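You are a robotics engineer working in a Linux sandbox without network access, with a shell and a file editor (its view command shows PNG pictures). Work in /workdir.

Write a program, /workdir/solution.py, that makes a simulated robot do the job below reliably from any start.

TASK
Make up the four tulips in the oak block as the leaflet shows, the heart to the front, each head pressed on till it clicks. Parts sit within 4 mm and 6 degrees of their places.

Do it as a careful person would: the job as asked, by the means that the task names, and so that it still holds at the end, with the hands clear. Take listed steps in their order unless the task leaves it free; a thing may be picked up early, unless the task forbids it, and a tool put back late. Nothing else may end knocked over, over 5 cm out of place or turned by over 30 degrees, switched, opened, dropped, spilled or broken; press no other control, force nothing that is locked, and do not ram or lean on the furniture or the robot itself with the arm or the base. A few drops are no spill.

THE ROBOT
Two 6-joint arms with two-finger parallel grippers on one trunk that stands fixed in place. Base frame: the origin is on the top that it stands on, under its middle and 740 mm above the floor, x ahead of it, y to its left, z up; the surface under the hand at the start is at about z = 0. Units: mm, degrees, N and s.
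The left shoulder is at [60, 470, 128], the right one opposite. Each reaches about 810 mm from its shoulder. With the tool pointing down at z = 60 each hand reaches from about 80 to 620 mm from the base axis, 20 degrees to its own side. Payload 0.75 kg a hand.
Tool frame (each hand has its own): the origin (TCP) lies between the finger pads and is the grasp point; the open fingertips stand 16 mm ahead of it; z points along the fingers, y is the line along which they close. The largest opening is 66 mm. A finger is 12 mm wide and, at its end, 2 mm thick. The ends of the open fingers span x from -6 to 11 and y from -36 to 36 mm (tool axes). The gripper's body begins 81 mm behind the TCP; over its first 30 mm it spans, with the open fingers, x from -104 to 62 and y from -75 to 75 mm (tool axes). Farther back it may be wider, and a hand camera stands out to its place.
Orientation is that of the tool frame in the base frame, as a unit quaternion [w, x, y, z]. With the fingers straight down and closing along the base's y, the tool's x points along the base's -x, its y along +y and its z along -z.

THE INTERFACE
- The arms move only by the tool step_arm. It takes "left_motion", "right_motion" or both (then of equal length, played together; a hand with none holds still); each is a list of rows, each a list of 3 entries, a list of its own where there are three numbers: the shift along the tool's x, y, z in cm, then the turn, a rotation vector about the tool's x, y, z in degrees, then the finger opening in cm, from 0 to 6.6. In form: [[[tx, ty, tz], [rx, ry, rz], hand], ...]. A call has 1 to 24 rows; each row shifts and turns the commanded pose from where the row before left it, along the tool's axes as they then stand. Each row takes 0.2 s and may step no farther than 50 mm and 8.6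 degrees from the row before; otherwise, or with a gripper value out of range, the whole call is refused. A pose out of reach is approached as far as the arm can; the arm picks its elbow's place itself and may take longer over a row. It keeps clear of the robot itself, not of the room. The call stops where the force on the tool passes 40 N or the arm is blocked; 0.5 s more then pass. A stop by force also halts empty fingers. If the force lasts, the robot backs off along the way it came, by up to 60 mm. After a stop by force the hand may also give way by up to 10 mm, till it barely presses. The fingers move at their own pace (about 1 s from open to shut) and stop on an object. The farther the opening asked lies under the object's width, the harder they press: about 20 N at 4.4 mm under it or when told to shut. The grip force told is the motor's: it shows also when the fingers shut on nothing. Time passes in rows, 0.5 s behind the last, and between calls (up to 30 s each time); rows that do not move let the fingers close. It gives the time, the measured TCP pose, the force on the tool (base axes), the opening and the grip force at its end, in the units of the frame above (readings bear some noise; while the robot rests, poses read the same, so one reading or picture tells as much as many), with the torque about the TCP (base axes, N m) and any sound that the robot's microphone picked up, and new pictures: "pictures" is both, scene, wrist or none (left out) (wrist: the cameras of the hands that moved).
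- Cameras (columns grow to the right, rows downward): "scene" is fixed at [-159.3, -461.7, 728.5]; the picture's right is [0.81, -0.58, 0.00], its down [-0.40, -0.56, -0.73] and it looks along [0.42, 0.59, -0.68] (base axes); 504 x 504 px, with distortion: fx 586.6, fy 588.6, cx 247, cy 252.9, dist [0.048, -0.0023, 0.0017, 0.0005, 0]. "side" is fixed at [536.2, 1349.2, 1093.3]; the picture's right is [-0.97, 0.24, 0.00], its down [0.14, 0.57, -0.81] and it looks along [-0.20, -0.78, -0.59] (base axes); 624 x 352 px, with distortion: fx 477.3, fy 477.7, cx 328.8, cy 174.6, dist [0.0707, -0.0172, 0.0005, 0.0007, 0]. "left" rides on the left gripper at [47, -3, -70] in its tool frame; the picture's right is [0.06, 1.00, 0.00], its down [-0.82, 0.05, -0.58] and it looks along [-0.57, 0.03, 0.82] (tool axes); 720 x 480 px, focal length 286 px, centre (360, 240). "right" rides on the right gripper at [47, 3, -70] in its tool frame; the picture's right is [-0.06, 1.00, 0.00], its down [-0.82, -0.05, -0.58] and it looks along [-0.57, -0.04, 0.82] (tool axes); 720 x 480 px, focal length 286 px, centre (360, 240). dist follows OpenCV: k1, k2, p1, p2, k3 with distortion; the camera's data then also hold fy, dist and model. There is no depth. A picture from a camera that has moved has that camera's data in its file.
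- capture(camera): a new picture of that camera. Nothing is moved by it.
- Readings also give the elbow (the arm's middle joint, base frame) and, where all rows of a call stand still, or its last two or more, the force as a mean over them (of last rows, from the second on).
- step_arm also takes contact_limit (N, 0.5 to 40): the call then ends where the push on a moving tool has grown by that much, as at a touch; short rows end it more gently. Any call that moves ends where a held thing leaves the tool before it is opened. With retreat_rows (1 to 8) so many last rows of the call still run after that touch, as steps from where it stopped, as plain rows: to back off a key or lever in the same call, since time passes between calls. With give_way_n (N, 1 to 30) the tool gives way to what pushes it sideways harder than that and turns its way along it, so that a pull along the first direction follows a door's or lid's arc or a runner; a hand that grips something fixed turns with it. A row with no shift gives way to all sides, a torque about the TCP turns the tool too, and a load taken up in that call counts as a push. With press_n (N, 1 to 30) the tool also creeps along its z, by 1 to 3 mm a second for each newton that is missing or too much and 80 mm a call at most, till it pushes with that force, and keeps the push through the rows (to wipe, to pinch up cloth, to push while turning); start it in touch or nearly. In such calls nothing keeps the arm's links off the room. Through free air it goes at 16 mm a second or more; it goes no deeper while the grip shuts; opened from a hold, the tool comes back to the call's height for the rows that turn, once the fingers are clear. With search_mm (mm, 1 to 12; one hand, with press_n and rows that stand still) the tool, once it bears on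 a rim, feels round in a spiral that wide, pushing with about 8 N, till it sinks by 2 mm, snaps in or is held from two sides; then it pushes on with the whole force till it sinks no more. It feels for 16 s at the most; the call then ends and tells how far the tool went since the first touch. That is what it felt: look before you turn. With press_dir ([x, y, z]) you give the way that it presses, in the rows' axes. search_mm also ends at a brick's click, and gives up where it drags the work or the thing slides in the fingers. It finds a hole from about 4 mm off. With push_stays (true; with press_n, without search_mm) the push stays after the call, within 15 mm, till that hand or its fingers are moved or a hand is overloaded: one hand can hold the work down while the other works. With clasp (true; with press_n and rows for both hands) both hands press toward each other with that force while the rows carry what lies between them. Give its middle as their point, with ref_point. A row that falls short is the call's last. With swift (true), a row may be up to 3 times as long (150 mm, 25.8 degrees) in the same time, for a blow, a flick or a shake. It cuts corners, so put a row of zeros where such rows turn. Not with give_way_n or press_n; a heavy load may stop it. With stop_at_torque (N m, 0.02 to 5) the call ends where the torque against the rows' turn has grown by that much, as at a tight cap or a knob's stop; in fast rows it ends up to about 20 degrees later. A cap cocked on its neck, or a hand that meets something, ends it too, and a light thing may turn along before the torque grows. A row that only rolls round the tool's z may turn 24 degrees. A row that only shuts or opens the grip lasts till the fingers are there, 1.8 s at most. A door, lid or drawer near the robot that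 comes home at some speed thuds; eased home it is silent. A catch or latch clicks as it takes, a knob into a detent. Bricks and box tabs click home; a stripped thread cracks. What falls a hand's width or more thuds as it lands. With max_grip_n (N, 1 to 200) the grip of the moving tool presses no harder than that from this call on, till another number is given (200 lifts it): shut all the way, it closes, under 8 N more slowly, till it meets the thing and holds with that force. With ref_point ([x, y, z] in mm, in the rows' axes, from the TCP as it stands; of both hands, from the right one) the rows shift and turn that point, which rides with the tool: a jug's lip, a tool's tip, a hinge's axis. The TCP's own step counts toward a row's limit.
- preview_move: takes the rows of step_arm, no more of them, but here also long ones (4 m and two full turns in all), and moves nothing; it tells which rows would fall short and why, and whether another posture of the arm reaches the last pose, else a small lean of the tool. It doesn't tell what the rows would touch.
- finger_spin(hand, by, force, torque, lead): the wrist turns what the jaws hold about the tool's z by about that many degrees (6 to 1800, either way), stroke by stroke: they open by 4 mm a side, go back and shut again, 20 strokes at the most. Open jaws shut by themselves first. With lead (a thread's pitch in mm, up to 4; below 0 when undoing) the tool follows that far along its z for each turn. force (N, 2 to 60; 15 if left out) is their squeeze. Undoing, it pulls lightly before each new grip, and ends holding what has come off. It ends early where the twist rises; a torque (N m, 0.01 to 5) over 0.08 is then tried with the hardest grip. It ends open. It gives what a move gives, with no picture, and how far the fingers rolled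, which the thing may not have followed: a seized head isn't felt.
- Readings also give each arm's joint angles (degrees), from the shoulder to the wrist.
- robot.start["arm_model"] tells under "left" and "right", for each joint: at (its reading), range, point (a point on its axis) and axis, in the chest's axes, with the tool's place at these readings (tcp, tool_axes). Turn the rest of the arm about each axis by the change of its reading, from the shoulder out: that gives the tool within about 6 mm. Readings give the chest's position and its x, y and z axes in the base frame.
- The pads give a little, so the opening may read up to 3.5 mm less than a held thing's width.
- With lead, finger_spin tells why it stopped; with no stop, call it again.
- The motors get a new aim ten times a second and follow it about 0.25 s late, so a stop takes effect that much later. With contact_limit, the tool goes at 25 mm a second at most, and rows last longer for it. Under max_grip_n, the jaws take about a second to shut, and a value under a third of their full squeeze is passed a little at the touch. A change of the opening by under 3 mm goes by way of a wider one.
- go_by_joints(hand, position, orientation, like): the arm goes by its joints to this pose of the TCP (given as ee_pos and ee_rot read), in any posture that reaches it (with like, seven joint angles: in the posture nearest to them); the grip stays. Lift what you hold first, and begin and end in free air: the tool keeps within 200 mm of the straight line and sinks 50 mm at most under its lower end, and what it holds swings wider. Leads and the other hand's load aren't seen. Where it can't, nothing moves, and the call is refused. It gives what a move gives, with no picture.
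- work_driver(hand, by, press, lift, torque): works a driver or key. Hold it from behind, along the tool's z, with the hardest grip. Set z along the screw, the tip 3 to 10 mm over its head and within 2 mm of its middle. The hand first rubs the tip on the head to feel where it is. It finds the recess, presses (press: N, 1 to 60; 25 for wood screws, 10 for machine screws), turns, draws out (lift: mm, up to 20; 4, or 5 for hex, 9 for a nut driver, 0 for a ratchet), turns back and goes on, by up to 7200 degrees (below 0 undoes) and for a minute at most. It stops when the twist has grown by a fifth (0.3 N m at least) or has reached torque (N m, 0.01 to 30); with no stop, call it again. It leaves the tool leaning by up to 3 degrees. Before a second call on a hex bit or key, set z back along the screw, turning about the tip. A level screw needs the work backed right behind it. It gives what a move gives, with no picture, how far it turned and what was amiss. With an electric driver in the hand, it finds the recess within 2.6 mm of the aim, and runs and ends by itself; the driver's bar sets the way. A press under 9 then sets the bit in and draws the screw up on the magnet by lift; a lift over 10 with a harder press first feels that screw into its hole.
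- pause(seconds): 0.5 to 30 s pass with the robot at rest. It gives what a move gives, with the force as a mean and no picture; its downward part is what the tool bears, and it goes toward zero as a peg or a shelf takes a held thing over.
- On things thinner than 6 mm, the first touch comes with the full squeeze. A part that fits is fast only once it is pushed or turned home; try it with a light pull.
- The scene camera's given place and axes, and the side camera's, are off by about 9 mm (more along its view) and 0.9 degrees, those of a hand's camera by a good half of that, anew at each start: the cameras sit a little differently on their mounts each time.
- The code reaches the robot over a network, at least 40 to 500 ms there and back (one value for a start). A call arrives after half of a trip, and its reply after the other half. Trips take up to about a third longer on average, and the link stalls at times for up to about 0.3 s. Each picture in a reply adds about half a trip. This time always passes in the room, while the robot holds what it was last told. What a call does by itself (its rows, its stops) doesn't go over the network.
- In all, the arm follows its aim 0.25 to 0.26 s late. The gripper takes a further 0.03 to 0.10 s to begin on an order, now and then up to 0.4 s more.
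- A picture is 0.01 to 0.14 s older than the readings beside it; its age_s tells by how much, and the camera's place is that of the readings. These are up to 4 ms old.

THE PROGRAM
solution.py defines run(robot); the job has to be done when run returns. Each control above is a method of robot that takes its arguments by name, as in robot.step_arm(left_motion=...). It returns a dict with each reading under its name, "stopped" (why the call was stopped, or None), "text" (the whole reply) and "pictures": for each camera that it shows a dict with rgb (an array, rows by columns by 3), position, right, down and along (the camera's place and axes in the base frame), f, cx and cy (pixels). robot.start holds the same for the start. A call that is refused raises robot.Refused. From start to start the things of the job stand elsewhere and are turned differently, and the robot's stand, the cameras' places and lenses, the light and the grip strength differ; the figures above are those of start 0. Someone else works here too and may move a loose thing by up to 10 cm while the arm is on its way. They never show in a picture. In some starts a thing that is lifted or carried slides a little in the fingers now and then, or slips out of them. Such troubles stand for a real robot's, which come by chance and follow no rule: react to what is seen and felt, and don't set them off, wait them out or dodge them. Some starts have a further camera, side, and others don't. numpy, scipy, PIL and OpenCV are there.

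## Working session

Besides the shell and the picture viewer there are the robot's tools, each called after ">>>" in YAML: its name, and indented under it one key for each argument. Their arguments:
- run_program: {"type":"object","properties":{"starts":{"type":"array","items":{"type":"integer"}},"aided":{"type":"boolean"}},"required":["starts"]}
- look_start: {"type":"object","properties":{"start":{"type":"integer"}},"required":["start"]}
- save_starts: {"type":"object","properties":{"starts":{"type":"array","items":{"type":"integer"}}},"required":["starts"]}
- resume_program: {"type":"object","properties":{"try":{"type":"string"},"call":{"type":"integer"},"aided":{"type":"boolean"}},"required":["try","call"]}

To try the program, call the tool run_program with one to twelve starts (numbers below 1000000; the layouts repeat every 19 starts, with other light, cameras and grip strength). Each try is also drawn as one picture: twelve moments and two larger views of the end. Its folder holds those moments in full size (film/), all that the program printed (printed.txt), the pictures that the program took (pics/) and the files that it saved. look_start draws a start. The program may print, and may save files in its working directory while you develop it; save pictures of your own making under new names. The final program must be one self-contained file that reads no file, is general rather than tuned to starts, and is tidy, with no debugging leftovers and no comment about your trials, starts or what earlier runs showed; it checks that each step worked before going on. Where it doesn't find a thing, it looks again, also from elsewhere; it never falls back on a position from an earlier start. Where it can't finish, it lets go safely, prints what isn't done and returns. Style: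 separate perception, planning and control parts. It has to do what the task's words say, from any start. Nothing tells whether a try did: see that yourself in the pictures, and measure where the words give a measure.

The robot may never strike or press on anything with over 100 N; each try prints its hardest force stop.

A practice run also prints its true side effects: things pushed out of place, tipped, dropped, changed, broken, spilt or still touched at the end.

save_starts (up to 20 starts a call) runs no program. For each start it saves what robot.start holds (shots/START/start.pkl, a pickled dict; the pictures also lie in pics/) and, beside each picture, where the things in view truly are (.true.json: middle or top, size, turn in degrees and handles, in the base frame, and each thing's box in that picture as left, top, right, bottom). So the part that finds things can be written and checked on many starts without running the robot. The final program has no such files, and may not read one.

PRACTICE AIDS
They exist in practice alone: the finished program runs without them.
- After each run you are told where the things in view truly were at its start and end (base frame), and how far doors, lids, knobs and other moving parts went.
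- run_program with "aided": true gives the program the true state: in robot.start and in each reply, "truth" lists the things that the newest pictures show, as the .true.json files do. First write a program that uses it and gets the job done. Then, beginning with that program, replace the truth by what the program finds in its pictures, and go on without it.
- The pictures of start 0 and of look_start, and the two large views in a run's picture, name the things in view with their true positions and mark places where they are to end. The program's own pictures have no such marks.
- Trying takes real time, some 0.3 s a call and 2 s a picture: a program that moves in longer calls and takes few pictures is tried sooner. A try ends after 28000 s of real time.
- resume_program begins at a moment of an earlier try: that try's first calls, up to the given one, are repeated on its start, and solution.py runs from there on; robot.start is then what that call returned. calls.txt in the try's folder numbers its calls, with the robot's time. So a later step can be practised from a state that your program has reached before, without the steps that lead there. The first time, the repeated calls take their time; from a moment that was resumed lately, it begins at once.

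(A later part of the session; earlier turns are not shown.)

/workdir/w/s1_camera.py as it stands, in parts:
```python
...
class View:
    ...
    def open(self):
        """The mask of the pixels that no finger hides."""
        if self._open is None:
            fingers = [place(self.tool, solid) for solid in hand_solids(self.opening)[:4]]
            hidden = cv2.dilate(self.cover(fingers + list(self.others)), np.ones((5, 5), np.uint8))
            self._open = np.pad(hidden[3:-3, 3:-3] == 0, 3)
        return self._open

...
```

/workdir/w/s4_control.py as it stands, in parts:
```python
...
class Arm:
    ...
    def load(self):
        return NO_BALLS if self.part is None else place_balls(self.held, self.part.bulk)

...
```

```bash
cd /workdir && grep -h " head [0-3] " runs/019_start12/notes.txt runs/019_start5/notes.txt | cut -c1-70 | awk '{print $1,$3,$4,$5,$6}' | tr '\n' ';'; echo; grep -h -E "seated|stem excess" runs/019_start*/notes.txt | awk '{print $3,$4,$5,$6}' | tr '\n' ';'; echo; awk '$1>=960 && $1<=1016' runs/019_start5/notes.txt | grep -E " leaf" | cut -c1-150;  cat tmp/ed.py w/x_collect.py build.sh; python3 - <<'EOF'
import pickle
L=pickle.load(open('/workdir/tmp/lay3.pkl','rb'))
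print(type(L), list(L.keys()) if hasattr(L,'keys') else len(L))
EOF
cat tmp/dry.py
```

```text
670 head 0 0.79 4.02;674 head 0 0.73 1.00;724 head 1 0.65 1.51;727 head 1 0.57 0.03;762 head 3 0.79 1.24;767 head 3 0.82 0.72;810 head 2 0.84 2.11;814 head 2 0.84 0.18;702 head 0 0.87 3.41;706 head 0 0.84 1.38;781 head 1 0.17 -0.66;784 head 1 0.21 5.70;788 head 1 0.46 4.31;809 head 1 0.84 6.24;813 head 1 0.80 2.18;831 head 1 0.81 4.33;835 head 1 0.79 1.75;878 head 3 0.76 0.54;883 head 3 0.71 0.16;921 head 2 0.79 0.01;926 head 2 0.82 0.00;
stem excess -0.00 ;stem excess 0.20 ;stem excess 0.20 ;stem excess -2.20 ;stem excess 1.40 ;stem excess 1.00 ;stem excess 0.20 ;stem excess -0.00 ;seated True 6.85 1;seated True 6.76 1;seated True 6.57 1;seated True 7.40 1;stem excess 0.60 ;stem excess -0.60 ;stem excess -0.60 ;stem excess -1.60 ;stem excess 0.60 ;stem excess -1.00 ;stem excess -0.00 ;stem excess -1.40 ;seated True 5.80 1;seated False -0.03 0;seated True 9.81 0;seated True 6.15 1;seated True 6.39 1;
969 t2648 leaf 3 -2.92 0.79 -32.85 0.74 -90.76 T[351.2 -77.   44.9] z[ 0.09 -0.04  1.  ] x[ 0.84 -0.54 -0.1 ]
969 t2648 truth leaf [360.00, -89.00, 84.00] dir -35.00 tilt 6
993 t2724 leaf 3 8.03 0.79 -43.97 0.73 -90.95 T[351.5 -76.7  45.4] z[ 0.07 -0.08  0.99] x[ 0.72 -0.69 -0.11]
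993 t2724 truth leaf [358.00, -92.00, 84.00] dir -47.00 tilt 5
1015 t2794 leaf 3 4.45 0.83 -40.41 0.77 -90.96 T[351.1 -77.1  45.3] z[ 0.05 -0.07  1.  ] x[ 0.76 -0.64 -0.08]
1015 t2794 truth leaf [357.00, -92.00, 85.00] dir -42.00 tilt 5
def sub(f,a,b,c=1):
    f='/workdir/w/'+f if '/' not in f else f
    s=open(f).read(); assert a in s,(f,a); open(f,'w').write(s.replace(a,b,c))
def cut(f,a,z,b):
    """replace from the start of a up to (not including) z"""
    f='/workdir/w/'+f if '/' not in f else f
    s=open(f).read(); i=s.index(a); j=s.index(z,i+1) if z else len(s); open(f,'w').write(s[:i]+b+s[j:])


def experiment(robot):
    job=Job(robot); rig=job.rig; sc=job.scene
    sc.put_box('clutter',frame(origin=(300,0,0)),(500,600,85))
    sc.put_box('leaflet',frame(turn(Y*25),(440,110,0))@frame(origin=(100,0,100)),(100,320,200))
    job.calibrate()
    lay=pickle.load(open('/workdir/tmp/lay2.pkl','rb'))[start_number()%19]
    L,R=rig.arms
    def shot(tag,arm,*a):
        v=job.view_of(arm,*a); note('shot',tag,arm.side,v is not None,a[1:]); return v
    c=np.r_[lay['rest'][:2],21]
    shot('overL',L,np.array([290,270,21.]),0,-10,400)
    shot('rest',L,c,lay['rest'][2]+90-90,-10,260)
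    shot('rest',L,c,lay['rest'][2]+90,-35,230)
    shot('leaflet',L,np.array([500,120,30.]),-10,15,300)
    job.park(L)
    for o in(44,22,6): rig.grip(L,o); rig.look(L); note('shot','finger','left',True,o)
    rig.grip(L,66)
    b=np.r_[lay['board'][:2],20]; u=heading(lay['board'][2]+90); a=lay['board'][2]+90
    shot('overR',R,np.array([320,-190,20.]),80,-10,420)
    shot('top',R,b,a+90,-12,270)
    shot('top',R,b+u*70,a+90,-12,190)
    shot('obl',R,b+u*66,a+90,30,210)
    shot('obl',R,b+u*66,a+140,30,210)
    shot('obl',R,b+u*66,a+10,20,210)
    shot('obl',R,b-u*66,a+90,40,230)
    shot('obl',R,b-u*66,a+30,40,230)
    shot('top',R,b-u*66,a+30,-12,190)
    job.park(R)
    for o in(44,22,6): rig.grip(R,o); rig.look(R); note('shot','finger','right',True,o)
#!/bin/sh
# usage: build.sh [experiment file]
cd /workdir/w; cat s[0-9]*.py $1 dev.py > ../solution.py; python3 -m py_compile ../solution.py
<class 'dict'> [3, 8, 5, 17, 9, 2, 11, 13, 6, 14, 7, 0, 10, 18, 15, 12, 16, 4, 1]
# kinematic dry run of the whole job with the true layouts
exec(open('/workdir/tmp/lib.py').read())
LAY=pickle.load(open('/workdir/tmp/lay3.pkl','rb'))
LAY[14].append(dict(name='leaflet',centre=[580,110,133],yaw=-90))
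LAY[16]+= [dict(name='leaflet',centre=[580,110,133],yaw=-90),dict(name='peg board',centre=[263,-238,13],yaw=-99),dict(name='stem rest',centre=[287,229,12],yaw=-53)]
class Fake: pass
V=int(os.environ.get('V',0)); STAT={}
def note(*a):
    if V>1 or (V and a[0] in('grasp','way','watch','swing','stroke','block')) or a[0]=='SETBACK': print('   ',*[x if not isinstance(x,np.ndarray) or x.shape!=(4,4) else x[:3,3] for x in a])
def tell(*a): pass
tell_leaf=checkpoint=tell
def true_job(st):
    f=Fake(); f.start=pickle.load(open(f'/workdir/shots/{st}/start.pkl','rb')); job=Job(f); T=job.table; T.scene.drop('unseen')
    by=lambda n:[t for t in LAY[st] if t['name']==n]
    b=by('oak block')[0]; T.put_block(flat_frame(*b['centre'][:2],b['yaw']))
    for s,nm in zip(T.stems,('short','longest','long','shortest')):
        for t in by(nm+' stem'): T.put(s,frame(turn_onto(Z,heading(t['yaw']+90)),t['centre'])@frame(origin=-Z*s.size/2))
    for t in by('stem rest'):
        rest=flat_frame(*t['centre'][:2],t['yaw']+90); T.scene.put_box('rest',rest,(45,75,6))
        for side in(1,-1): T.scene.put_box(f"rail {side}", rest @ frame(origin=X * REST_RAILS * side), (4.0, 75, REST_TOP), rim=True)
    for t in by('peg board'):
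        board=flat_frame(*t['centre'][:2],t['yaw']+90); T.scene.put_box('board',board,(*BOARD_HALF,BOARD_TOP),rim=True)
        T.scene.balls["pegs"] = balls(place(board, np.vstack([PEGS + Z * z for z in (2, 6, 10, PEG_TOP - BOARD_TOP - 2)])), 2.8)
        T.scene.put_box("beyond the board", frame(origin=(300, board[1, 3] - 460, 0)), (500, 300, 45))
    for h in T.heads:
        for t in by(h.colour+' tulip head'): T.put(h,frame(origin=(*t['centre'][:2],10)))
    for k,(l,t) in enumerate(zip(T.leaves,by('tulip leaf'))):
        if t['tilt']<20: T.put(l,flat_frame(*t['centre'][:2],t['yaw']+90,10)@frame(origin=-X*11.5))
        else: T.put(l,flat_frame(*t['centre'][:2],t['yaw']+90,t['centre'][2]+1)@frame(turn(Y*t['tilt'])@turn(Z*(30 if k%2 else -30)))@frame(origin=(-11.5,0,-41)))
    for t in by('leaflet')[:1]:
        lf=flat_frame(*t['centre'][:2],t['yaw']+90)@frame(origin=-X*96.5)
        T.scene.put_box("leaflet", lf @ frame(turn(Y * LEAFLET_LEAN)) @ frame(origin=(70, 0, LEAFLET_HEIGHT / 2)), (73, LEAFLET_HALF + 5, LEAFLET_HEIGHT / 2 + 5), rim=True)
        T.scene.put_box("leaflet's foot", lf @ frame(origin=X * (LEAFLET_DEPTH + 60) / 2), (LEAFLET_DEPTH / 2 - 25, LEAFLET_HALF + 5, 100))
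    return job
def stat(k,v): STAT.setdefault(k,[]).append(v)
def _follow(s,arm,path,learn=0): arm.read=np.array(path[-1]); arm.aim=arm.read.copy(); stat('rows',len(path)+8)
def _carry(s,poses,forces):
    for arm in s.arms: arm.read=[s.joints_for(arm,p) for p in poses[arm]][-1]
def _grip(s,arm,opening,force=200.):
    arm.opening=opening; arm.width=opening if opening or arm.part is None else arm.part.width; return arm.width
Rig.follow=_follow; Rig.carry=_carry; Rig.grip=_grip; Rig.look=lambda s,*a:None; Rig.send=lambda s,*a,**k:None
Rig.nudge=lambda s,arm,pose,*a,**k:s.follow(arm,[s.joints_for(arm,pose)])
def _press(s,arm,most): s.snaps+=1; return True
Rig.press=_press
find_again=lambda v,part:Fit(part.pose,[],1.0)
Table.seek_block=lambda s,arm:None; Table.survey=lambda s:None
Hands.see_held=lambda *a,**k:True
find_hole=lambda views,guess:guess
find_stem_top=lambda views,stem:stem.pose@frame(origin=Z*stem.size)
_cl=Table.close_looks
def _close(s,target,pitches,count,ignore):
    L=list(_cl(s,target,pitches,count,ignore)); stat('views '+type(ignore[0]).__name__,len(L)); return L
Table.close_looks=_close
stem_excess=lambda v,s:0.0
refit_block=lambda views,guess:Fit(guess,[],1.0)
fit_part=lambda views,part,pose,*a:Fit(pose,[],1.0)
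_rng=np.random.default_rng(1); _seen=set()
def _thr(views,hole,highest):
    leaf=min((l for l in JOB.table.leaves if l.fitted),key=lambda l:length(l.pose[:3,3]-hole[:3,3]))
    if leaf.name in _seen: return Fit(leaf.pose,[],1.0)
    _seen.add(leaf.name); return Fit(leaf.pose@flat_frame(0,0,_rng.uniform(-90,90)),[],1.0)
find_threaded_leaf=_thr
_bring=Hands.bring
def _b(s,arm,seat):
    way,w=_bring(s,arm,seat); w=list(itertools.islice(w,3)); stat('watch',len(w)); stat('depth',round(seat.most-way.depth)); stat('arm',arm.side[0]); return way,iter(w)
Hands.bring=_b
def dry(st,block=None,clear=False):
    global JOB; STAT.clear(); _seen.clear(); t0=time.process_time(); JOB=job=true_job(st); res='ok'
    if block is not None: job.table.put_block(flat_frame(*block))
    for name,step,*a in list(job.steps())[2 if block is not None else 0:]:
        if V: print(' ',name)
        try: job.persist(step,*a)
        except Trouble as e: res=f'FAILED {name}: {e}'; break
    print(st,res,job.table.block[:2,3].round(),'cpu %.0f'%(time.process_time()-t0),'rows',sum(STAT.pop('rows',[])),' '.join(k.split()[-1]+':'+(',' if k=='depth' else '').join(map(str,v)) for k,v in STAT.items()),flush=True)
if __name__=='__main__':
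    for a in sys.argv[1:]:
        a=[float(x) for x in a.split(',')]; dry(int(a[0]),a[1:] or None)
```

>>> run_program:
  starts: [0,20,22,25,26,27,32,35,5,31,23,28]
  aided: true

```text
start 0: the program ran to its end; ended at 710 s after 228 calls; force stops 0; side effects: none; picture: runs/020_start0/film.png
truly, at the start (base frame, mm): oak block middle [258.0, 71.0, 22.0], turned 62.0 degrees; short stem middle [261.0, 261.0, 21.0], turned -111.0 degrees; tulip leaf middle [342.0, -136.0, 51.0], turned -68.0 degrees; longest stem middle [290.0, 336.0, 21.0], turned -111.0 degrees; tulip leaf middle [367.0, -198.0, 51.0], turned -68.0 degrees; long stem middle [304.0, 373.0, 21.0], turned -111.0 degrees; tulip leaf middle [404.0, -112.0, 51.0], turned -68.0 degrees; shortest stem middle [275.0, 298.0, 21.0], turned -111.0 degrees; tulip leaf middle [430.0, -183.0, 14.0], turned -60.0 degrees; pink tulip head middle [232.0, -251.0, 39.0], turned 112.0 degrees; white tulip head middle [268.0, -165.0, 39.0], turned 112.0 degrees; yellow tulip head middle [207.0, -190.0, 39.0], turned 112.0 degrees; red tulip head middle [303.0, -243.0, 39.0], turned -132.0 degrees; peg board middle [311.0, -183.0, 13.0], turned -68.0 degrees; leaflet middle [548.0, 169.0, 133.0], turned -90.0 degrees; folded pink t-shirt middle [265.0, -420.0, 30.0], turned -89.0 degrees
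truly, at the end (base frame, mm): oak block middle [258.0, 71.0, 22.0], turned 62.0 degrees; short stem middle [261.0, 261.0, 21.0], turned -111.0 degrees; tulip leaf middle [287.0, 87.0, 50.0], turned -46.0 degrees; longest stem middle [307.0, 258.0, 20.0], turned -107.0 degrees; tulip leaf middle [367.0, -198.0, 51.0], turned -68.0 degrees; long stem middle [304.0, 373.0, 21.0], turned -111.0 degrees; tulip leaf middle [425.0, -24.0, 6.0], turned 3.0 degrees; shortest stem middle [272.0, 146.0, 47.0], turned -108.0 degrees; tulip leaf middle [429.0, -183.0, 14.0], turned -60.0 degrees; pink tulip head middle [232.0, -252.0, 39.0], turned 118.0 degrees; white tulip head middle [268.0, -166.0, 39.0], turned 112.0 degrees; yellow tulip head middle [210.0, -224.0, 26.0], turned 158.0 degrees; red tulip head middle [303.0, -243.0, 39.0], turned -132.0 degrees; peg board middle [311.0, -184.0, 13.0], turned -68.0 degrees; stem rest middle [280.0, 319.0, 12.0], turned -111.0 degrees; leaflet middle [548.0, 169.0, 133.0], turned -90.0 degrees

start 20: the program ran to its end; ended at 673 s after 245 calls; force stops 0; side effects: none; picture: runs/020_start20/film.png
truly, at the start (base frame, mm): oak block middle [325.0, 7.0, 22.0], turned -174.0 degrees; short stem middle [349.0, 240.0, 21.0], turned -62.0 degrees; tulip leaf middle [323.0, -167.0, 51.0], turned -93.0 degrees; longest stem middle [311.0, 310.0, 21.0], turned -62.0 degrees; tulip leaf middle [320.0, -233.0, 51.0], turned -93.0 degrees; long stem middle [292.0, 346.0, 21.0], turned -62.0 degrees; tulip leaf middle [389.0, -171.0, 51.0], turned -93.0 degrees; shortest stem middle [330.0, 275.0, 21.0], turned -62.0 degrees; tulip leaf middle [378.0, -249.0, 14.0], turned -42.0 degrees; pink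 tulip head middle [175.0, -224.0, 39.0], turned 87.0 degrees; white tulip head middle [244.0, -162.0, 39.0], turned 87.0 degrees; yellow tulip head middle [178.0, -159.0, 39.0], turned 87.0 degrees; red tulip head middle [246.0, -216.0, 39.0], turned 102.0 degrees; peg board middle [275.0, -197.0, 13.0], turned -93.0 degrees; leaflet middle [601.0, 118.0, 133.0], turned -97.0 degrees; stem rest middle [318.0, 292.0, 12.0], turned -62.0 degrees
truly, at the end (base frame, mm): oak block middle [325.0, 7.0, 22.0], turned -174.0 degrees; short stem middle [349.0, 239.0, 21.0], turned -61.0 degrees; tulip leaf middle [362.0, -154.0, 16.0], turned -95.0 degrees; longest stem middle [365.0, 182.0, 3.0], turned 98.0 degrees; tulip leaf middle [321.0, -233.0, 51.0], turned -93.0 degrees; long stem middle [394.0, -45.0, 3.0], turned 98.0 degrees; tulip leaf middle [399.0, -67.0, 6.0], turned -59.0 degrees; shortest stem middle [331.0, 274.0, 21.0], turned -62.0 degrees; tulip leaf middle [379.0, -249.0, 14.0], turned -42.0 degrees; pink tulip head middle [244.0, -77.0, 16.0], turned -29.0 degrees; white tulip head middle [414.0, 42.0, 60.0], turned -158.0 degrees; yellow tulip head middle [179.0, -159.0, 39.0], turned 87.0 degrees; red tulip head middle [247.0, -216.0, 39.0], turned 102.0 degrees; peg board middle [276.0, -197.0, 13.0], turned -93.0 degrees; stem rest middle [318.0, 291.0, 12.0], turned -61.0 degrees; folded pink t-shirt middle [315.0, -470.0, 30.0], turned -89.0 degrees

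start 22: the program ran to its end; ended at 647 s after 222 calls; force stops 0; side effects: none; picture: runs/020_start22/film.png
truly, at the start (base frame, mm): oak block middle [382.0, 86.0, 22.0], turned 114.0 degrees; short stem middle [344.0, 236.0, 21.0], turned -87.0 degrees; tulip leaf middle [302.0, -95.0, 6.0], turned -96.0 degrees; longest stem middle [339.0, 316.0, 21.0], turned -87.0 degrees; tulip leaf middle [295.0, -202.0, 51.0], turned -100.0 degrees; long stem middle [337.0, 356.0, 21.0], turned -87.0 degrees; tulip leaf middle [371.0, -148.0, 51.0], turned -100.0 degrees; shortest stem middle [342.0, 276.0, 21.0], turned -87.0 degrees; tulip leaf middle [360.0, -213.0, 51.0], turned -100.0 degrees; pink tulip head middle [152.0, -177.0, 39.0], turned 80.0 degrees; white tulip head middle [228.0, -123.0, 39.0], turned 80.0 degrees; yellow tulip head middle [163.0, -112.0, 39.0], turned 80.0 degrees; red tulip head middle [233.0, -175.0, 39.0], turned 71.0 degrees; peg board middle [255.0, -161.0, 13.0], turned -100.0 degrees; stem rest middle [337.0, 296.0, 12.0], turned -87.0 degrees; folded pink t-shirt middle [315.0, -420.0, 30.0], turned -89.0 degrees
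truly, at the end (base frame, mm): oak block middle [382.0, 86.0, 22.0], turned 114.0 degrees; short stem middle [344.0, 236.0, 21.0], turned -87.0 degrees; tulip leaf middle [302.0, -95.0, 6.0], turned -96.0 degrees; longest stem middle [324.0, 320.0, 21.0], turned 102.0 degrees; tulip leaf middle [295.0, -202.0, 51.0], turned -100.0 degrees; long stem middle [407.0, 204.0, 3.0], turned 86.0 degrees; tulip leaf middle [463.0, -142.0, 6.0], turned 52.0 degrees; shortest stem middle [342.0, 276.0, 21.0], turned -87.0 degrees; tulip leaf middle [360.0, -213.0, 51.0], turned -100.0 degrees; pink tulip head middle [152.0, -177.0, 39.0], turned 81.0 degrees; white tulip head middle [199.0, -149.0, 26.0], turned -111.0 degrees; yellow tulip head middle [230.0, -22.0, 16.0], turned -173.0 degrees; red tulip head middle [233.0, -175.0, 39.0], turned 71.0 degrees; peg board middle [255.0, -161.0, 13.0], turned -99.0 degrees; folded pink t-shirt middle [323.0, -417.0, 10.0], turned -91.0 degrees; folded pink t-shirt middle [315.0, -420.0, 30.0], turned -89.0 degrees

start 25: the program ran to its end; ended at 654 s after 216 calls; force stops 0; side effects: none; picture: runs/020_start25/film.png
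truly, at the start (base frame, mm): oak block middle [311.0, 37.0, 22.0], turned 25.0 degrees; short stem middle [381.0, 200.0, 21.0], turned -82.0 degrees; tulip leaf middle [274.0, -173.0, 51.0], turned -83.0 degrees; longest stem middle [370.0, 279.0, 21.0], turned -82.0 degrees; tulip leaf middle [282.0, -239.0, 51.0], turned -83.0 degrees; long stem middle [364.0, 319.0, 21.0], turned -82.0 degrees; tulip leaf middle [322.0, -171.0, 18.0], turned -129.0 degrees; shortest stem middle [375.0, 239.0, 21.0], turned -82.0 degrees; tulip leaf middle [348.0, -230.0, 51.0], turned -83.0 degrees; pink tulip head middle [138.0, -256.0, 39.0], turned 97.0 degrees; white tulip head middle [195.0, -182.0, 39.0], turned 97.0 degrees; yellow tulip head middle [129.0, -190.0, 39.0], turned 97.0 degrees; red tulip head middle [203.0, -248.0, 39.0], turned 97.0 degrees; stem rest middle [369.0, 260.0, 12.0], turned -82.0 degrees; leaflet middle [613.0, 69.0, 133.0], turned -94.0 degrees; peg board middle [232.0, -211.0, 13.0], turned -83.0 degrees
truly, at the end (base frame, mm): oak block middle [311.0, 37.0, 22.0], turned 25.0 degrees; short stem middle [381.0, 199.0, 21.0], turned -82.0 degrees; tulip leaf middle [376.0, -47.0, 6.0], turned 34.0 degrees; longest stem middle [356.0, 267.0, 21.0], turned 122.0 degrees; tulip leaf middle [282.0, -238.0, 51.0], turned -83.0 degrees; long stem middle [358.0, 241.0, 26.0], turned -78.0 degrees; tulip leaf middle [322.0, -171.0, 18.0], turned -129.0 degrees; shortest stem middle [376.0, 238.0, 21.0], turned -82.0 degrees; tulip leaf middle [348.0, -230.0, 51.0], turned -83.0 degrees; pink tulip head middle [138.0, -256.0, 39.0], turned 97.0 degrees; white tulip head middle [339.0, 60.0, 60.0], turned 58.0 degrees; yellow tulip head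 middle [130.0, -190.0, 39.0], turned 97.0 degrees; red tulip head middle [234.0, -164.0, 39.0], turned 64.0 degrees; peg board middle [232.0, -211.0, 13.0], turned -83.0 degrees; folded pink t-shirt middle [323.0, -517.0, 10.0], turned -91.0 degrees; stem rest middle [370.0, 259.0, 12.0], turned -82.0 degrees

start 26: the program ran to its end; ended at 1066 s after 379 calls; force stops 0; side effects: none; picture: runs/020_start26/film.png
truly, at the start (base frame, mm): oak block middle [332.0, 139.0, 22.0], turned 1.0 degrees; short stem middle [326.0, 259.0, 21.0], turned -100.0 degrees; tulip leaf middle [480.0, -48.0, 51.0], turned -107.0 degrees; longest stem middle [339.0, 338.0, 21.0], turned -100.0 degrees; tulip leaf middle [462.0, -111.0, 51.0], turned -107.0 degrees; long stem middle [346.0, 377.0, 21.0], turned -100.0 degrees; tulip leaf middle [543.0, -66.0, 51.0], turned -107.0 degrees; shortest stem middle [333.0, 299.0, 21.0], turned -100.0 degrees; tulip leaf middle [525.0, -130.0, 51.0], turned -107.0 degrees; pink tulip head middle [322.0, -69.0, 39.0], turned 74.0 degrees; white tulip head middle [404.0, -25.0, 39.0], turned 74.0 degrees; yellow tulip head middle [342.0, 7.0, 39.0], turned -115.0 degrees; red tulip head middle [375.0, -102.0, 39.0], turned -103.0 degrees; stem rest middle [333.0, 320.0, 12.0], turned -100.0 degrees; peg board middle [427.0, -65.0, 13.0], turned -106.0 degrees; leaflet middle [603.0, 298.0, 133.0], turned -95.0 degrees
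truly, at the end (base frame, mm): oak block middle [245.0, 135.0, 22.0], turned 1.0 degrees; short stem middle [326.0, 259.0, 21.0], turned -100.0 degrees; tulip leaf middle [542.0, -41.0, 14.0], turned -78.0 degrees; longest stem middle [336.0, 356.0, 21.0], turned -92.0 degrees; tulip leaf middle [498.0, -101.0, 16.0], turned -87.0 degrees; long stem middle [361.0, 321.0, 26.0], turned -74.0 degrees; tulip leaf middle [543.0, -66.0, 51.0], turned -107.0 degrees; shortest stem middle [333.0, 299.0, 21.0], turned -100.0 degrees; tulip leaf middle [525.0, -131.0, 50.0], turned -111.0 degrees; pink tulip head middle [322.0, -69.0, 39.0], turned 74.0 degrees; white tulip head middle [441.0, 49.0, 16.0], turned -82.0 degrees; yellow tulip head middle [318.0, 70.0, 16.0], turned -136.0 degrees; red tulip head middle [375.0, -102.0, 39.0], turned -103.0 degrees; peg board middle [426.0, -65.0, 13.0], turned -106.0 degrees; stem rest middle [333.0, 320.0, 12.0], turned -100.0 degrees; folded pink t-shirt middle [315.0, -320.0, 30.0], turned -89.0 degrees

start 27: the program ran to its end; ended at 733 s after 253 calls; force stops 0; side effects: none; picture: runs/020_start27/film.png
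truly, at the start (base frame, mm): oak block middle [273.0, -43.0, 22.0], turned 13.0 degrees; short stem middle [248.0, 86.0, 21.0], turned -102.0 degrees; tulip leaf middle [408.0, -252.0, 51.0], turned -110.0 degrees; longest stem middle [265.0, 164.0, 21.0], turned -102.0 degrees; tulip leaf middle [377.0, -299.0, 20.0], turned 97.0 degrees; long stem middle [273.0, 203.0, 21.0], turned -102.0 degrees; tulip leaf middle [463.0, -279.0, 19.0], turned 15.0 degrees; shortest stem middle [256.0, 125.0, 21.0], turned -102.0 degrees; tulip leaf middle [442.0, -311.0, 18.0], turned 6.0 degrees; pink tulip head middle [249.0, -263.0, 39.0], turned 70.0 degrees; white tulip head middle [334.0, -224.0, 39.0], turned 70.0 degrees; yellow tulip head middle [272.0, -201.0, 39.0], turned 70.0 degrees; red tulip head middle [311.0, -286.0, 39.0], turned 70.0 degrees; stem rest middle [258.0, 146.0, 12.0], turned -102.0 degrees; folded pink t-shirt middle [315.0, -520.0, 30.0], turned -89.0 degrees; folded pink t-shirt middle [323.0, -517.0, 10.0], turned -91.0 degrees
truly, at the end (base frame, mm): oak block middle [273.0, -43.0, 22.0], turned 13.0 degrees; short stem middle [304.0, 60.0, 3.0], turned 91.0 degrees; tulip leaf middle [318.0, -63.0, 50.0], turned -91.0 degrees; longest stem middle [265.0, 164.0, 21.0], turned -102.0 degrees; tulip leaf middle [373.0, -281.0, 16.0], turned -139.0 degrees; long stem middle [273.0, 203.0, 21.0], turned -102.0 degrees; tulip leaf middle [464.0, -279.0, 19.0], turned 13.0 degrees; shortest stem middle [277.0, 28.0, 3.0], turned -73.0 degrees; tulip leaf middle [443.0, -311.0, 18.0], turned 7.0 degrees; pink tulip head middle [297.0, -36.0, 60.0], turned -124.0 degrees; white tulip head middle [335.0, -215.0, 39.0], turned 71.0 degrees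; yellow tulip head middle [273.0, -201.0, 39.0], turned 70.0 degrees; red tulip head middle [312.0, -286.0, 39.0], turned 70.0 degrees; peg board middle [354.0, -266.0, 13.0], turned -110.0 degrees; folded pink t-shirt middle [315.0, -520.0, 30.0], turned -89.0 degrees; folded pink t-shirt middle [323.0, -517.0, 10.0], turned -91.0 degrees

start 32: the program ran to its end; ended at 725 s after 252 calls; force stops 0; side effects: none; picture: runs/020_start32/film.png
truly, at the start (base frame, mm): oak block middle [269.0, -37.0, 22.0], turned -168.0 degrees; short stem middle [336.0, 191.0, 21.0], turned -99.0 degrees; tulip leaf middle [297.0, -232.0, 16.0], turned -68.0 degrees; longest stem middle [349.0, 270.0, 21.0], turned -99.0 degrees; tulip leaf middle [306.0, -293.0, 15.0], turned -46.0 degrees; long stem middle [355.0, 310.0, 21.0], turned -99.0 degrees; tulip leaf middle [378.0, -216.0, 51.0], turned -90.0 degrees; shortest stem middle [342.0, 231.0, 21.0], turned -99.0 degrees; tulip leaf middle [379.0, -282.0, 51.0], turned -90.0 degrees; pink tulip head middle [168.0, -283.0, 39.0], turned 91.0 degrees; white tulip head middle [233.0, -217.0, 39.0], turned 91.0 degrees; yellow tulip head middle [167.0, -217.0, 39.0], turned 91.0 degrees; red tulip head middle [234.0, -283.0, 39.0], turned 91.0 degrees; leaflet middle [562.0, 15.0, 133.0], turned -94.0 degrees; peg board middle [266.0, -249.0, 13.0], turned -89.0 degrees; stem rest middle [343.0, 252.0, 12.0], turned -99.0 degrees
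truly, at the end (base frame, mm): oak block middle [269.0, -37.0, 22.0], turned -168.0 degrees; short stem middle [336.0, 191.0, 21.0], turned -99.0 degrees; tulip leaf middle [296.0, -234.0, 16.0], turned -68.0 degrees; longest stem middle [342.0, 126.0, 3.0], turned -71.0 degrees; tulip leaf middle [305.0, -294.0, 15.0], turned -46.0 degrees; long stem middle [352.0, 114.0, 8.0], turned -100.0 degrees; tulip leaf middle [342.0, -109.0, 6.0], turned -86.0 degrees; shortest stem middle [342.0, 230.0, 21.0], turned -99.0 degrees; tulip leaf middle [445.0, -269.0, 6.0], turned -82.0 degrees; pink tulip head middle [166.0, -285.0, 39.0], turned 90.0 degrees; white tulip head middle [288.0, -146.0, 16.0], turned 62.0 degrees; yellow tulip head middle [165.0, -219.0, 39.0], turned 90.0 degrees; red tulip head middle [215.0, -332.0, 17.0], turned -31.0 degrees; peg board middle [265.0, -251.0, 13.0], turned -90.0 degrees; leaflet middle [562.0, 15.0, 133.0], turned -94.0 degrees; stem rest middle [343.0, 251.0, 12.0], turned -99.0 degrees

start 35: the program ran to its end; ended at 727 s after 247 calls; force stops 0; side effects: none; picture: runs/020_start35/film.png
truly, at the start (base frame, mm): oak block middle [302.0, -81.0, 22.0], turned -4.0 degrees; short stem middle [323.0, 181.0, 21.0], turned -53.0 degrees; tulip leaf middle [308.0, -218.0, 17.0], turned -28.0 degrees; longest stem middle [275.0, 245.0, 21.0], turned -53.0 degrees; tulip leaf middle [307.0, -268.0, 19.0], turned -99.0 degrees; long stem middle [251.0, 277.0, 21.0], turned -53.0 degrees; tulip leaf middle [400.0, -235.0, 11.0], turned 3.0 degrees; shortest stem middle [299.0, 213.0, 21.0], turned -53.0 degrees; tulip leaf middle [369.0, -288.0, 51.0], turned -99.0 degrees; pink tulip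 head middle [160.0, -257.0, 39.0], turned 82.0 degrees; white tulip head middle [235.0, -201.0, 39.0], turned 82.0 degrees; yellow tulip head middle [170.0, -192.0, 39.0], turned 82.0 degrees; red tulip head middle [225.0, -266.0, 39.0], turned 82.0 degrees; folded pink t-shirt middle [315.0, -520.0, 30.0], turned -89.0 degrees; peg board middle [263.0, -239.0, 13.0], turned -98.0 degrees; folded pink t-shirt middle [323.0, -517.0, 10.0], turned -91.0 degrees
truly, at the end (base frame, mm): oak block middle [302.0, -81.0, 22.0], turned -4.0 degrees; short stem middle [346.0, 122.0, 3.0], turned -56.0 degrees; tulip leaf middle [334.0, -222.0, 26.0], turned -81.0 degrees; longest stem middle [275.0, 245.0, 21.0], turned -53.0 degrees; tulip leaf middle [313.0, -255.0, 16.0], turned -107.0 degrees; long stem middle [299.0, 161.0, 21.0], turned -63.0 degrees; tulip leaf middle [401.0, -235.0, 11.0], turned 5.0 degrees; shortest stem middle [299.0, 213.0, 21.0], turned -53.0 degrees; tulip leaf middle [379.0, -204.0, 17.0], turned -74.0 degrees; pink tulip head middle [162.0, -257.0, 39.0], turned 82.0 degrees; white tulip head middle [355.0, -83.0, 60.0], turned -86.0 degrees; yellow tulip head middle [171.0, -192.0, 39.0], turned 82.0 degrees; red tulip head middle [263.0, -148.0, 19.0], turned 14.0 degrees; peg board middle [264.0, -239.0, 13.0], turned -98.0 degrees; stem rest middle [285.0, 227.0, 12.0], turned -53.0 degrees; leaflet middle [604.0, 30.0, 133.0], turned -90.0 degrees

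start 5: the program ran to its end; ended at 1379 s after 587 calls; force stops 0; side effects: none; picture: runs/020_start5/film.png
truly, at the start (base frame, mm): oak block middle [363.0, 60.0, 22.0], turned -105.0 degrees; short stem middle [355.0, 259.0, 21.0], turned -83.0 degrees; tulip leaf middle [414.0, -195.0, 51.0], turned -108.0 degrees; longest stem middle [345.0, 338.0, 21.0], turned -83.0 degrees; tulip leaf middle [385.0, -283.0, 12.0], turned -13.0 degrees; long stem middle [340.0, 378.0, 21.0], turned -83.0 degrees; tulip leaf middle [476.0, -216.0, 51.0], turned -108.0 degrees; shortest stem middle [350.0, 299.0, 21.0], turned -83.0 degrees; tulip leaf middle [456.0, -279.0, 51.0], turned -108.0 degrees; pink tulip head middle [255.0, -212.0, 39.0], turned 72.0 degrees; white tulip head middle [355.0, -183.0, 39.0], turned -47.0 degrees; yellow tulip head middle [276.0, -149.0, 39.0], turned 72.0 degrees; red tulip head middle [318.0, -248.0, 39.0], turned -39.0 degrees; peg board middle [360.0, -211.0, 13.0], turned -108.0 degrees; leaflet middle [610.0, 118.0, 133.0], turned -91.0 degrees; stem rest middle [345.0, 319.0, 12.0], turned -83.0 degrees
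truly, at the end (base frame, mm): oak block middle [352.0, 0.0, 22.0], turned -92.0 degrees; short stem middle [354.0, 81.0, 93.0], turned -75.0 degrees; tulip leaf middle [414.0, -196.0, 51.0], turned -108.0 degrees; longest stem middle [354.0, 25.0, 118.0], turned -90.0 degrees; tulip leaf middle [356.0, -94.0, 84.0], turned -152.0 degrees; long stem middle [340.0, 377.0, 21.0], turned -83.0 degrees; tulip leaf middle [476.0, -216.0, 51.0], turned -108.0 degrees; shortest stem middle [350.0, -82.0, 80.0], turned 50.0 degrees; tulip leaf middle [456.0, -279.0, 51.0], turned -108.0 degrees; pink tulip head middle [354.0, 82.0, 195.0], turned 173.0 degrees; white tulip head middle [313.0, -189.0, 26.0], turned -79.0 degrees; yellow tulip head middle [276.0, -150.0, 39.0], turned 72.0 degrees; red tulip head middle [318.0, -249.0, 39.0], turned -39.0 degrees; peg board middle [360.0, -212.0, 13.0], turned -108.0 degrees; stem rest middle [345.0, 318.0, 12.0], turned -83.0 degrees; folded pink t-shirt middle [315.0, -470.0, 30.0], turned -89.0 degrees
,k); checkpoint(job,'head')
    ~~~~~~~~~~~^^^^^^^^^^^^^^^^^^
  File "solution.py", line 2462, in persist
    raise reason
  File "solution.py", line 2458, in persist
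    return step(*arguments)
  File "solution.py", line 2601, in press_head
    arm = hands.take([head], seat)
  File "solution.py", line 2229, in take
    model, part, grasp = self.planner.pick(parts, seat)
                         ~~~~~~~~~~~~~~~~~^^^^^^^^^^^^^
  File "solution.py", line 1608, in pick
    raise Trouble(f"there is no room to grasp the {parts[0].name}")
<run_path>.Trouble: there is no room to grasp the white head

start 31: the program ran to its end; ended at 750 s after 244 calls; force stops 0; side effects: ts leaf1 is still touched; picture: runs/020_start31/film.png
truly, at the start (base frame, mm): oak block middle [309.0, 5.0, 22.0], turned -100.0 degrees; short stem middle [192.0, 180.0, 21.0], turned -73.0 degrees; tulip leaf middle [301.0, -238.0, 51.0], turned -72.0 degrees; longest stem middle [169.0, 256.0, 21.0], turned -73.0 degrees; tulip leaf middle [322.0, -300.0, 51.0], turned -72.0 degrees; long stem middle [158.0, 295.0, 21.0], turned -73.0 degrees; tulip leaf middle [364.0, -217.0, 51.0], turned -72.0 degrees; shortest stem middle [181.0, 218.0, 21.0], turned -73.0 degrees; tulip leaf middle [385.0, -279.0, 51.0], turned -72.0 degrees; pink tulip head middle [184.0, -345.0, 39.0], turned 109.0 degrees; white tulip head middle [225.0, -262.0, 39.0], turned 109.0 degrees; yellow tulip head middle [163.0, -283.0, 39.0], turned 109.0 degrees; red tulip head middle [248.0, -305.0, 39.0], turned -68.0 degrees; leaflet middle [561.0, 67.0, 133.0], turned -87.0 degrees; peg board middle [267.0, -283.0, 13.0], turned -71.0 degrees; stem rest middle [172.0, 237.0, 12.0], turned -73.0 degrees
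truly, at the end (base frame, mm): oak block middle [322.0, 5.0, 22.0], turned -91.0 degrees; short stem middle [192.0, 180.0, 21.0], turned -73.0 degrees; tulip leaf middle [301.0, -238.0, 51.0], turned -72.0 degrees; longest stem middle [169.0, 256.0, 21.0], turned -73.0 degrees; tulip leaf middle [332.0, -85.0, 84.0], turned -131.0 degrees; long stem middle [158.0, 294.0, 21.0], turned -73.0 degrees; tulip leaf middle [364.0, -217.0, 51.0], turned -72.0 degrees; shortest stem middle [322.0, -76.0, 80.0], turned -99.0 degrees; tulip leaf middle [385.0, -279.0, 51.0], turned -72.0 degrees; pink tulip head middle [184.0, -346.0, 39.0], turned 108.0 degrees; white tulip head middle [225.0, -262.0, 39.0], turned 108.0 degrees; yellow tulip head middle [163.0, -283.0, 39.0], turned 108.0 degrees; red tulip head middle [248.0, -305.0, 39.0], turned -68.0 degrees; peg board middle [267.0, -283.0, 13.0], turned -72.0 degrees; leaflet middle [561.0, 67.0, 133.0], turned -87.0 degrees; stem rest middle [172.0, 237.0, 12.0], turned -73.0 degrees
ngs
    rig.slide(arm,*arc[1:],learn=0.); y.append(true_leaf(foot)); a1=arm.tool
    ~~~~~~~~~^^^^^^^^^^^^^^^^^^^^^^^
  File "solution.py", line 1945, in slide
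    self.follow(arm, self.line(arm, poses, pace), learn)
                     ~~~~~~~~~^^^^^^^^^^^^^^^^^^
  File "solution.py", line 1941, in line
    path += [self.joints_for(arm, between(a, b, share)) for share in shares]
             ~~~~~~~~~~~~~~~^^^^^^^^^^^^^^^^^^^^^^^^^^^
  File "solution.py", line 1912, in joints_for
    raise Trouble(f"the {arm.side} arm can't reach a pose")
<run_path>.Trouble: the right arm can't reach a pose

start 23: the program ran to its end; ended at 2058 s after 733 calls; force stops 0; side effects: ts head0 is still touched; picture: runs/020_start23/film.png
truly, at the start (base frame, mm): oak block middle [290.0, 61.0, 22.0], turned -81.0 degrees; short stem middle [268.0, 316.0, 21.0], turned -127.0 degrees; tulip leaf middle [445.0, -139.0, 16.0], turned -42.0 degrees; longest stem middle [317.0, 380.0, 21.0], turned -127.0 degrees; tulip leaf middle [445.0, -205.0, 51.0], turned -89.0 degrees; long stem middle [341.0, 412.0, 21.0], turned -127.0 degrees; tulip leaf middle [529.0, -111.0, 6.0], turned -161.0 degrees; shortest stem middle [292.0, 348.0, 21.0], turned -127.0 degrees; tulip leaf middle [511.0, -204.0, 51.0], turned -89.0 degrees; pink tulip head middle [300.0, -207.0, 39.0], turned 91.0 degrees; white tulip head middle [364.0, -140.0, 39.0], turned 91.0 degrees; yellow tulip head middle [298.0, -141.0, 39.0], turned 91.0 degrees; red tulip head middle [385.0, -207.0, 39.0], turned -135.0 degrees; peg board middle [398.0, -172.0, 13.0], turned -89.0 degrees; leaflet middle [591.0, 196.0, 133.0], turned -86.0 degrees; stem rest middle [303.0, 366.0, 12.0], turned -127.0 degrees
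truly, at the end (base frame, mm): oak block middle [356.0, 22.0, 22.0], turned -89.0 degrees; short stem middle [360.0, 103.0, 124.0], turned -45.0 degrees; tulip leaf middle [446.0, -139.0, 16.0], turned -42.0 degrees; longest stem middle [356.0, 49.0, 118.0], turned 146.0 degrees; tulip leaf middle [446.0, -205.0, 51.0], turned -89.0 degrees; long stem middle [341.0, 412.0, 21.0], turned -127.0 degrees; tulip leaf middle [353.0, -74.0, 84.0], turned 164.0 degrees; shortest stem middle [357.0, -61.0, 80.0], turned -8.0 degrees; tulip leaf middle [512.0, -203.0, 51.0], turned -89.0 degrees; pink tulip head middle [359.0, 104.0, 227.0], turned -112.0 degrees; white tulip head middle [368.0, -149.0, 39.0], turned 95.0 degrees; yellow tulip head middle [287.0, -145.0, 38.0], turned 94.0 degrees; red tulip head middle [385.0, -207.0, 39.0], turned -135.0 degrees; leaflet middle [591.0, 196.0, 133.0], turned -86.0 degrees; stem rest middle [302.0, 366.0, 12.0], turned -127.0 degrees; peg board middle [398.0, -172.0, 13.0], turned -89.0 degrees
experiment
    job.persist(job.press_head,k); checkpoint(job,'head')
    ~~~~~~~~~~~^^^^^^^^^^^^^^^^^^
  File "solution.py", line 2462, in persist
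    raise reason
  File "solution.py", line 2458, in persist
    return step(*arguments)
  File "solution.py", line 2602, in press_head
    top, _ = hands.mate(arm, seat, lambda views: find_stem_top(views, stem), enter)
             ~~~~~~~~~~^^^^^^^^^^^^^^^^^^^^^^^^^^^^^^^^^^^^^^^^^^^^^^^^^^^^^^^^^^^^
  File "solution.py", line 2343, in mate
    raise Trouble(f"the {arm.part.name} would not go on")
<run_path>.Trouble: the pink head would not go on

start 28: the program ran to its end; ended at 2259 s after 806 calls; force stops 0; side effects: none; picture: runs/020_start28/film.png
truly, at the start (base frame, mm): oak block middle [399.0, 71.0, 22.0], turned -104.0 degrees; short stem middle [270.0, 244.0, 21.0], turned -101.0 degrees; tulip leaf middle [350.0, -127.0, 51.0], turned -76.0 degrees; longest stem middle [285.0, 323.0, 21.0], turned -101.0 degrees; tulip leaf middle [378.0, -200.0, 14.0], turned 174.0 degrees; long stem middle [293.0, 362.0, 21.0], turned -101.0 degrees; tulip leaf middle [414.0, -111.0, 51.0], turned -76.0 degrees; shortest stem middle [277.0, 284.0, 21.0], turned -101.0 degrees; tulip leaf middle [431.0, -175.0, 51.0], turned -76.0 degrees; pink tulip head middle [226.0, -227.0, 39.0], turned 105.0 degrees; white tulip head middle [273.0, -146.0, 39.0], turned 105.0 degrees; yellow tulip head middle [222.0, -169.0, 39.0], turned -50.0 degrees; red tulip head middle [290.0, -210.0, 39.0], turned 105.0 degrees; peg board middle [313.0, -170.0, 13.0], turned -75.0 degrees; leaflet middle [588.0, 164.0, 133.0], turned -91.0 degrees; stem rest middle [278.0, 305.0, 12.0], turned -101.0 degrees
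truly, at the end (base frame, mm): oak block middle [332.0, 35.0, 22.0], turned -89.0 degrees; short stem middle [328.0, 117.0, 93.0], turned -7.0 degrees; tulip leaf middle [350.0, -127.0, 51.0], turned -76.0 degrees; longest stem middle [331.0, 63.0, 118.0], turned -62.0 degrees; tulip leaf middle [320.0, -41.0, 85.0], turned 73.0 degrees; long stem middle [292.0, 362.0, 21.0], turned -101.0 degrees; tulip leaf middle [414.0, -111.0, 51.0], turned -76.0 degrees; shortest stem middle [333.0, -46.0, 80.0], turned 81.0 degrees; tulip leaf middle [431.0, -174.0, 51.0], turned -76.0 degrees; pink tulip head middle [324.0, 117.0, 195.0], turned -146.0 degrees; white tulip head middle [331.0, 62.0, 245.0], turned 122.0 degrees; yellow tulip head middle [222.0, -169.0, 39.0], turned -50.0 degrees; red tulip head middle [333.0, -47.0, 170.0], turned -74.0 degrees; peg board middle [313.0, -170.0, 13.0], turned -75.0 degrees; stem rest middle [278.0, 304.0, 12.0], turned -101.0 degrees; leaflet middle [588.0, 164.0, 133.0], turned -91.0 degrees
```

```bash
cd /workdir; ls; wc -l w/*.py; ls runs | tail -30; cat build.sh
```

```text
__pycache__
build.sh
pics
runs
shots
solution.py
src
start0
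tmp
tools_m.py
w
w_019
    72 w/dev.py
   357 w/s0_geometry.py
   316 w/s1_camera.py
   504 w/s2_parts.py
   567 w/s3_planning.py
   254 w/s4_control.py
   178 w/s5_job.py
   482 w/s6_job.py
    31 w/x_collect.py
    56 w/x_data.py
    16 w/x_hyst.py
    12 w/x_leaf.py
    12 w/x_stem.py
  2857 total
013_start5
014_start5
015_start12
015_start2
015_start4
015_start5
015_start9
016_start4
017_start4
018_start0
018_start12
018_start2
018_start3
018_start5
019_start0
019_start12
019_start2
019_start5
020_start0
020_start20
020_start22
020_start23
020_start25
020_start26
020_start27
020_start28
020_start31
020_start32
020_start35
020_start5
#!/bin/sh
# usage: build.sh [experiment file]
cd /workdir/w; cat s[0-9]*.py $1 dev.py > ../solution.py; python3 -m py_compile ../solution.py
```

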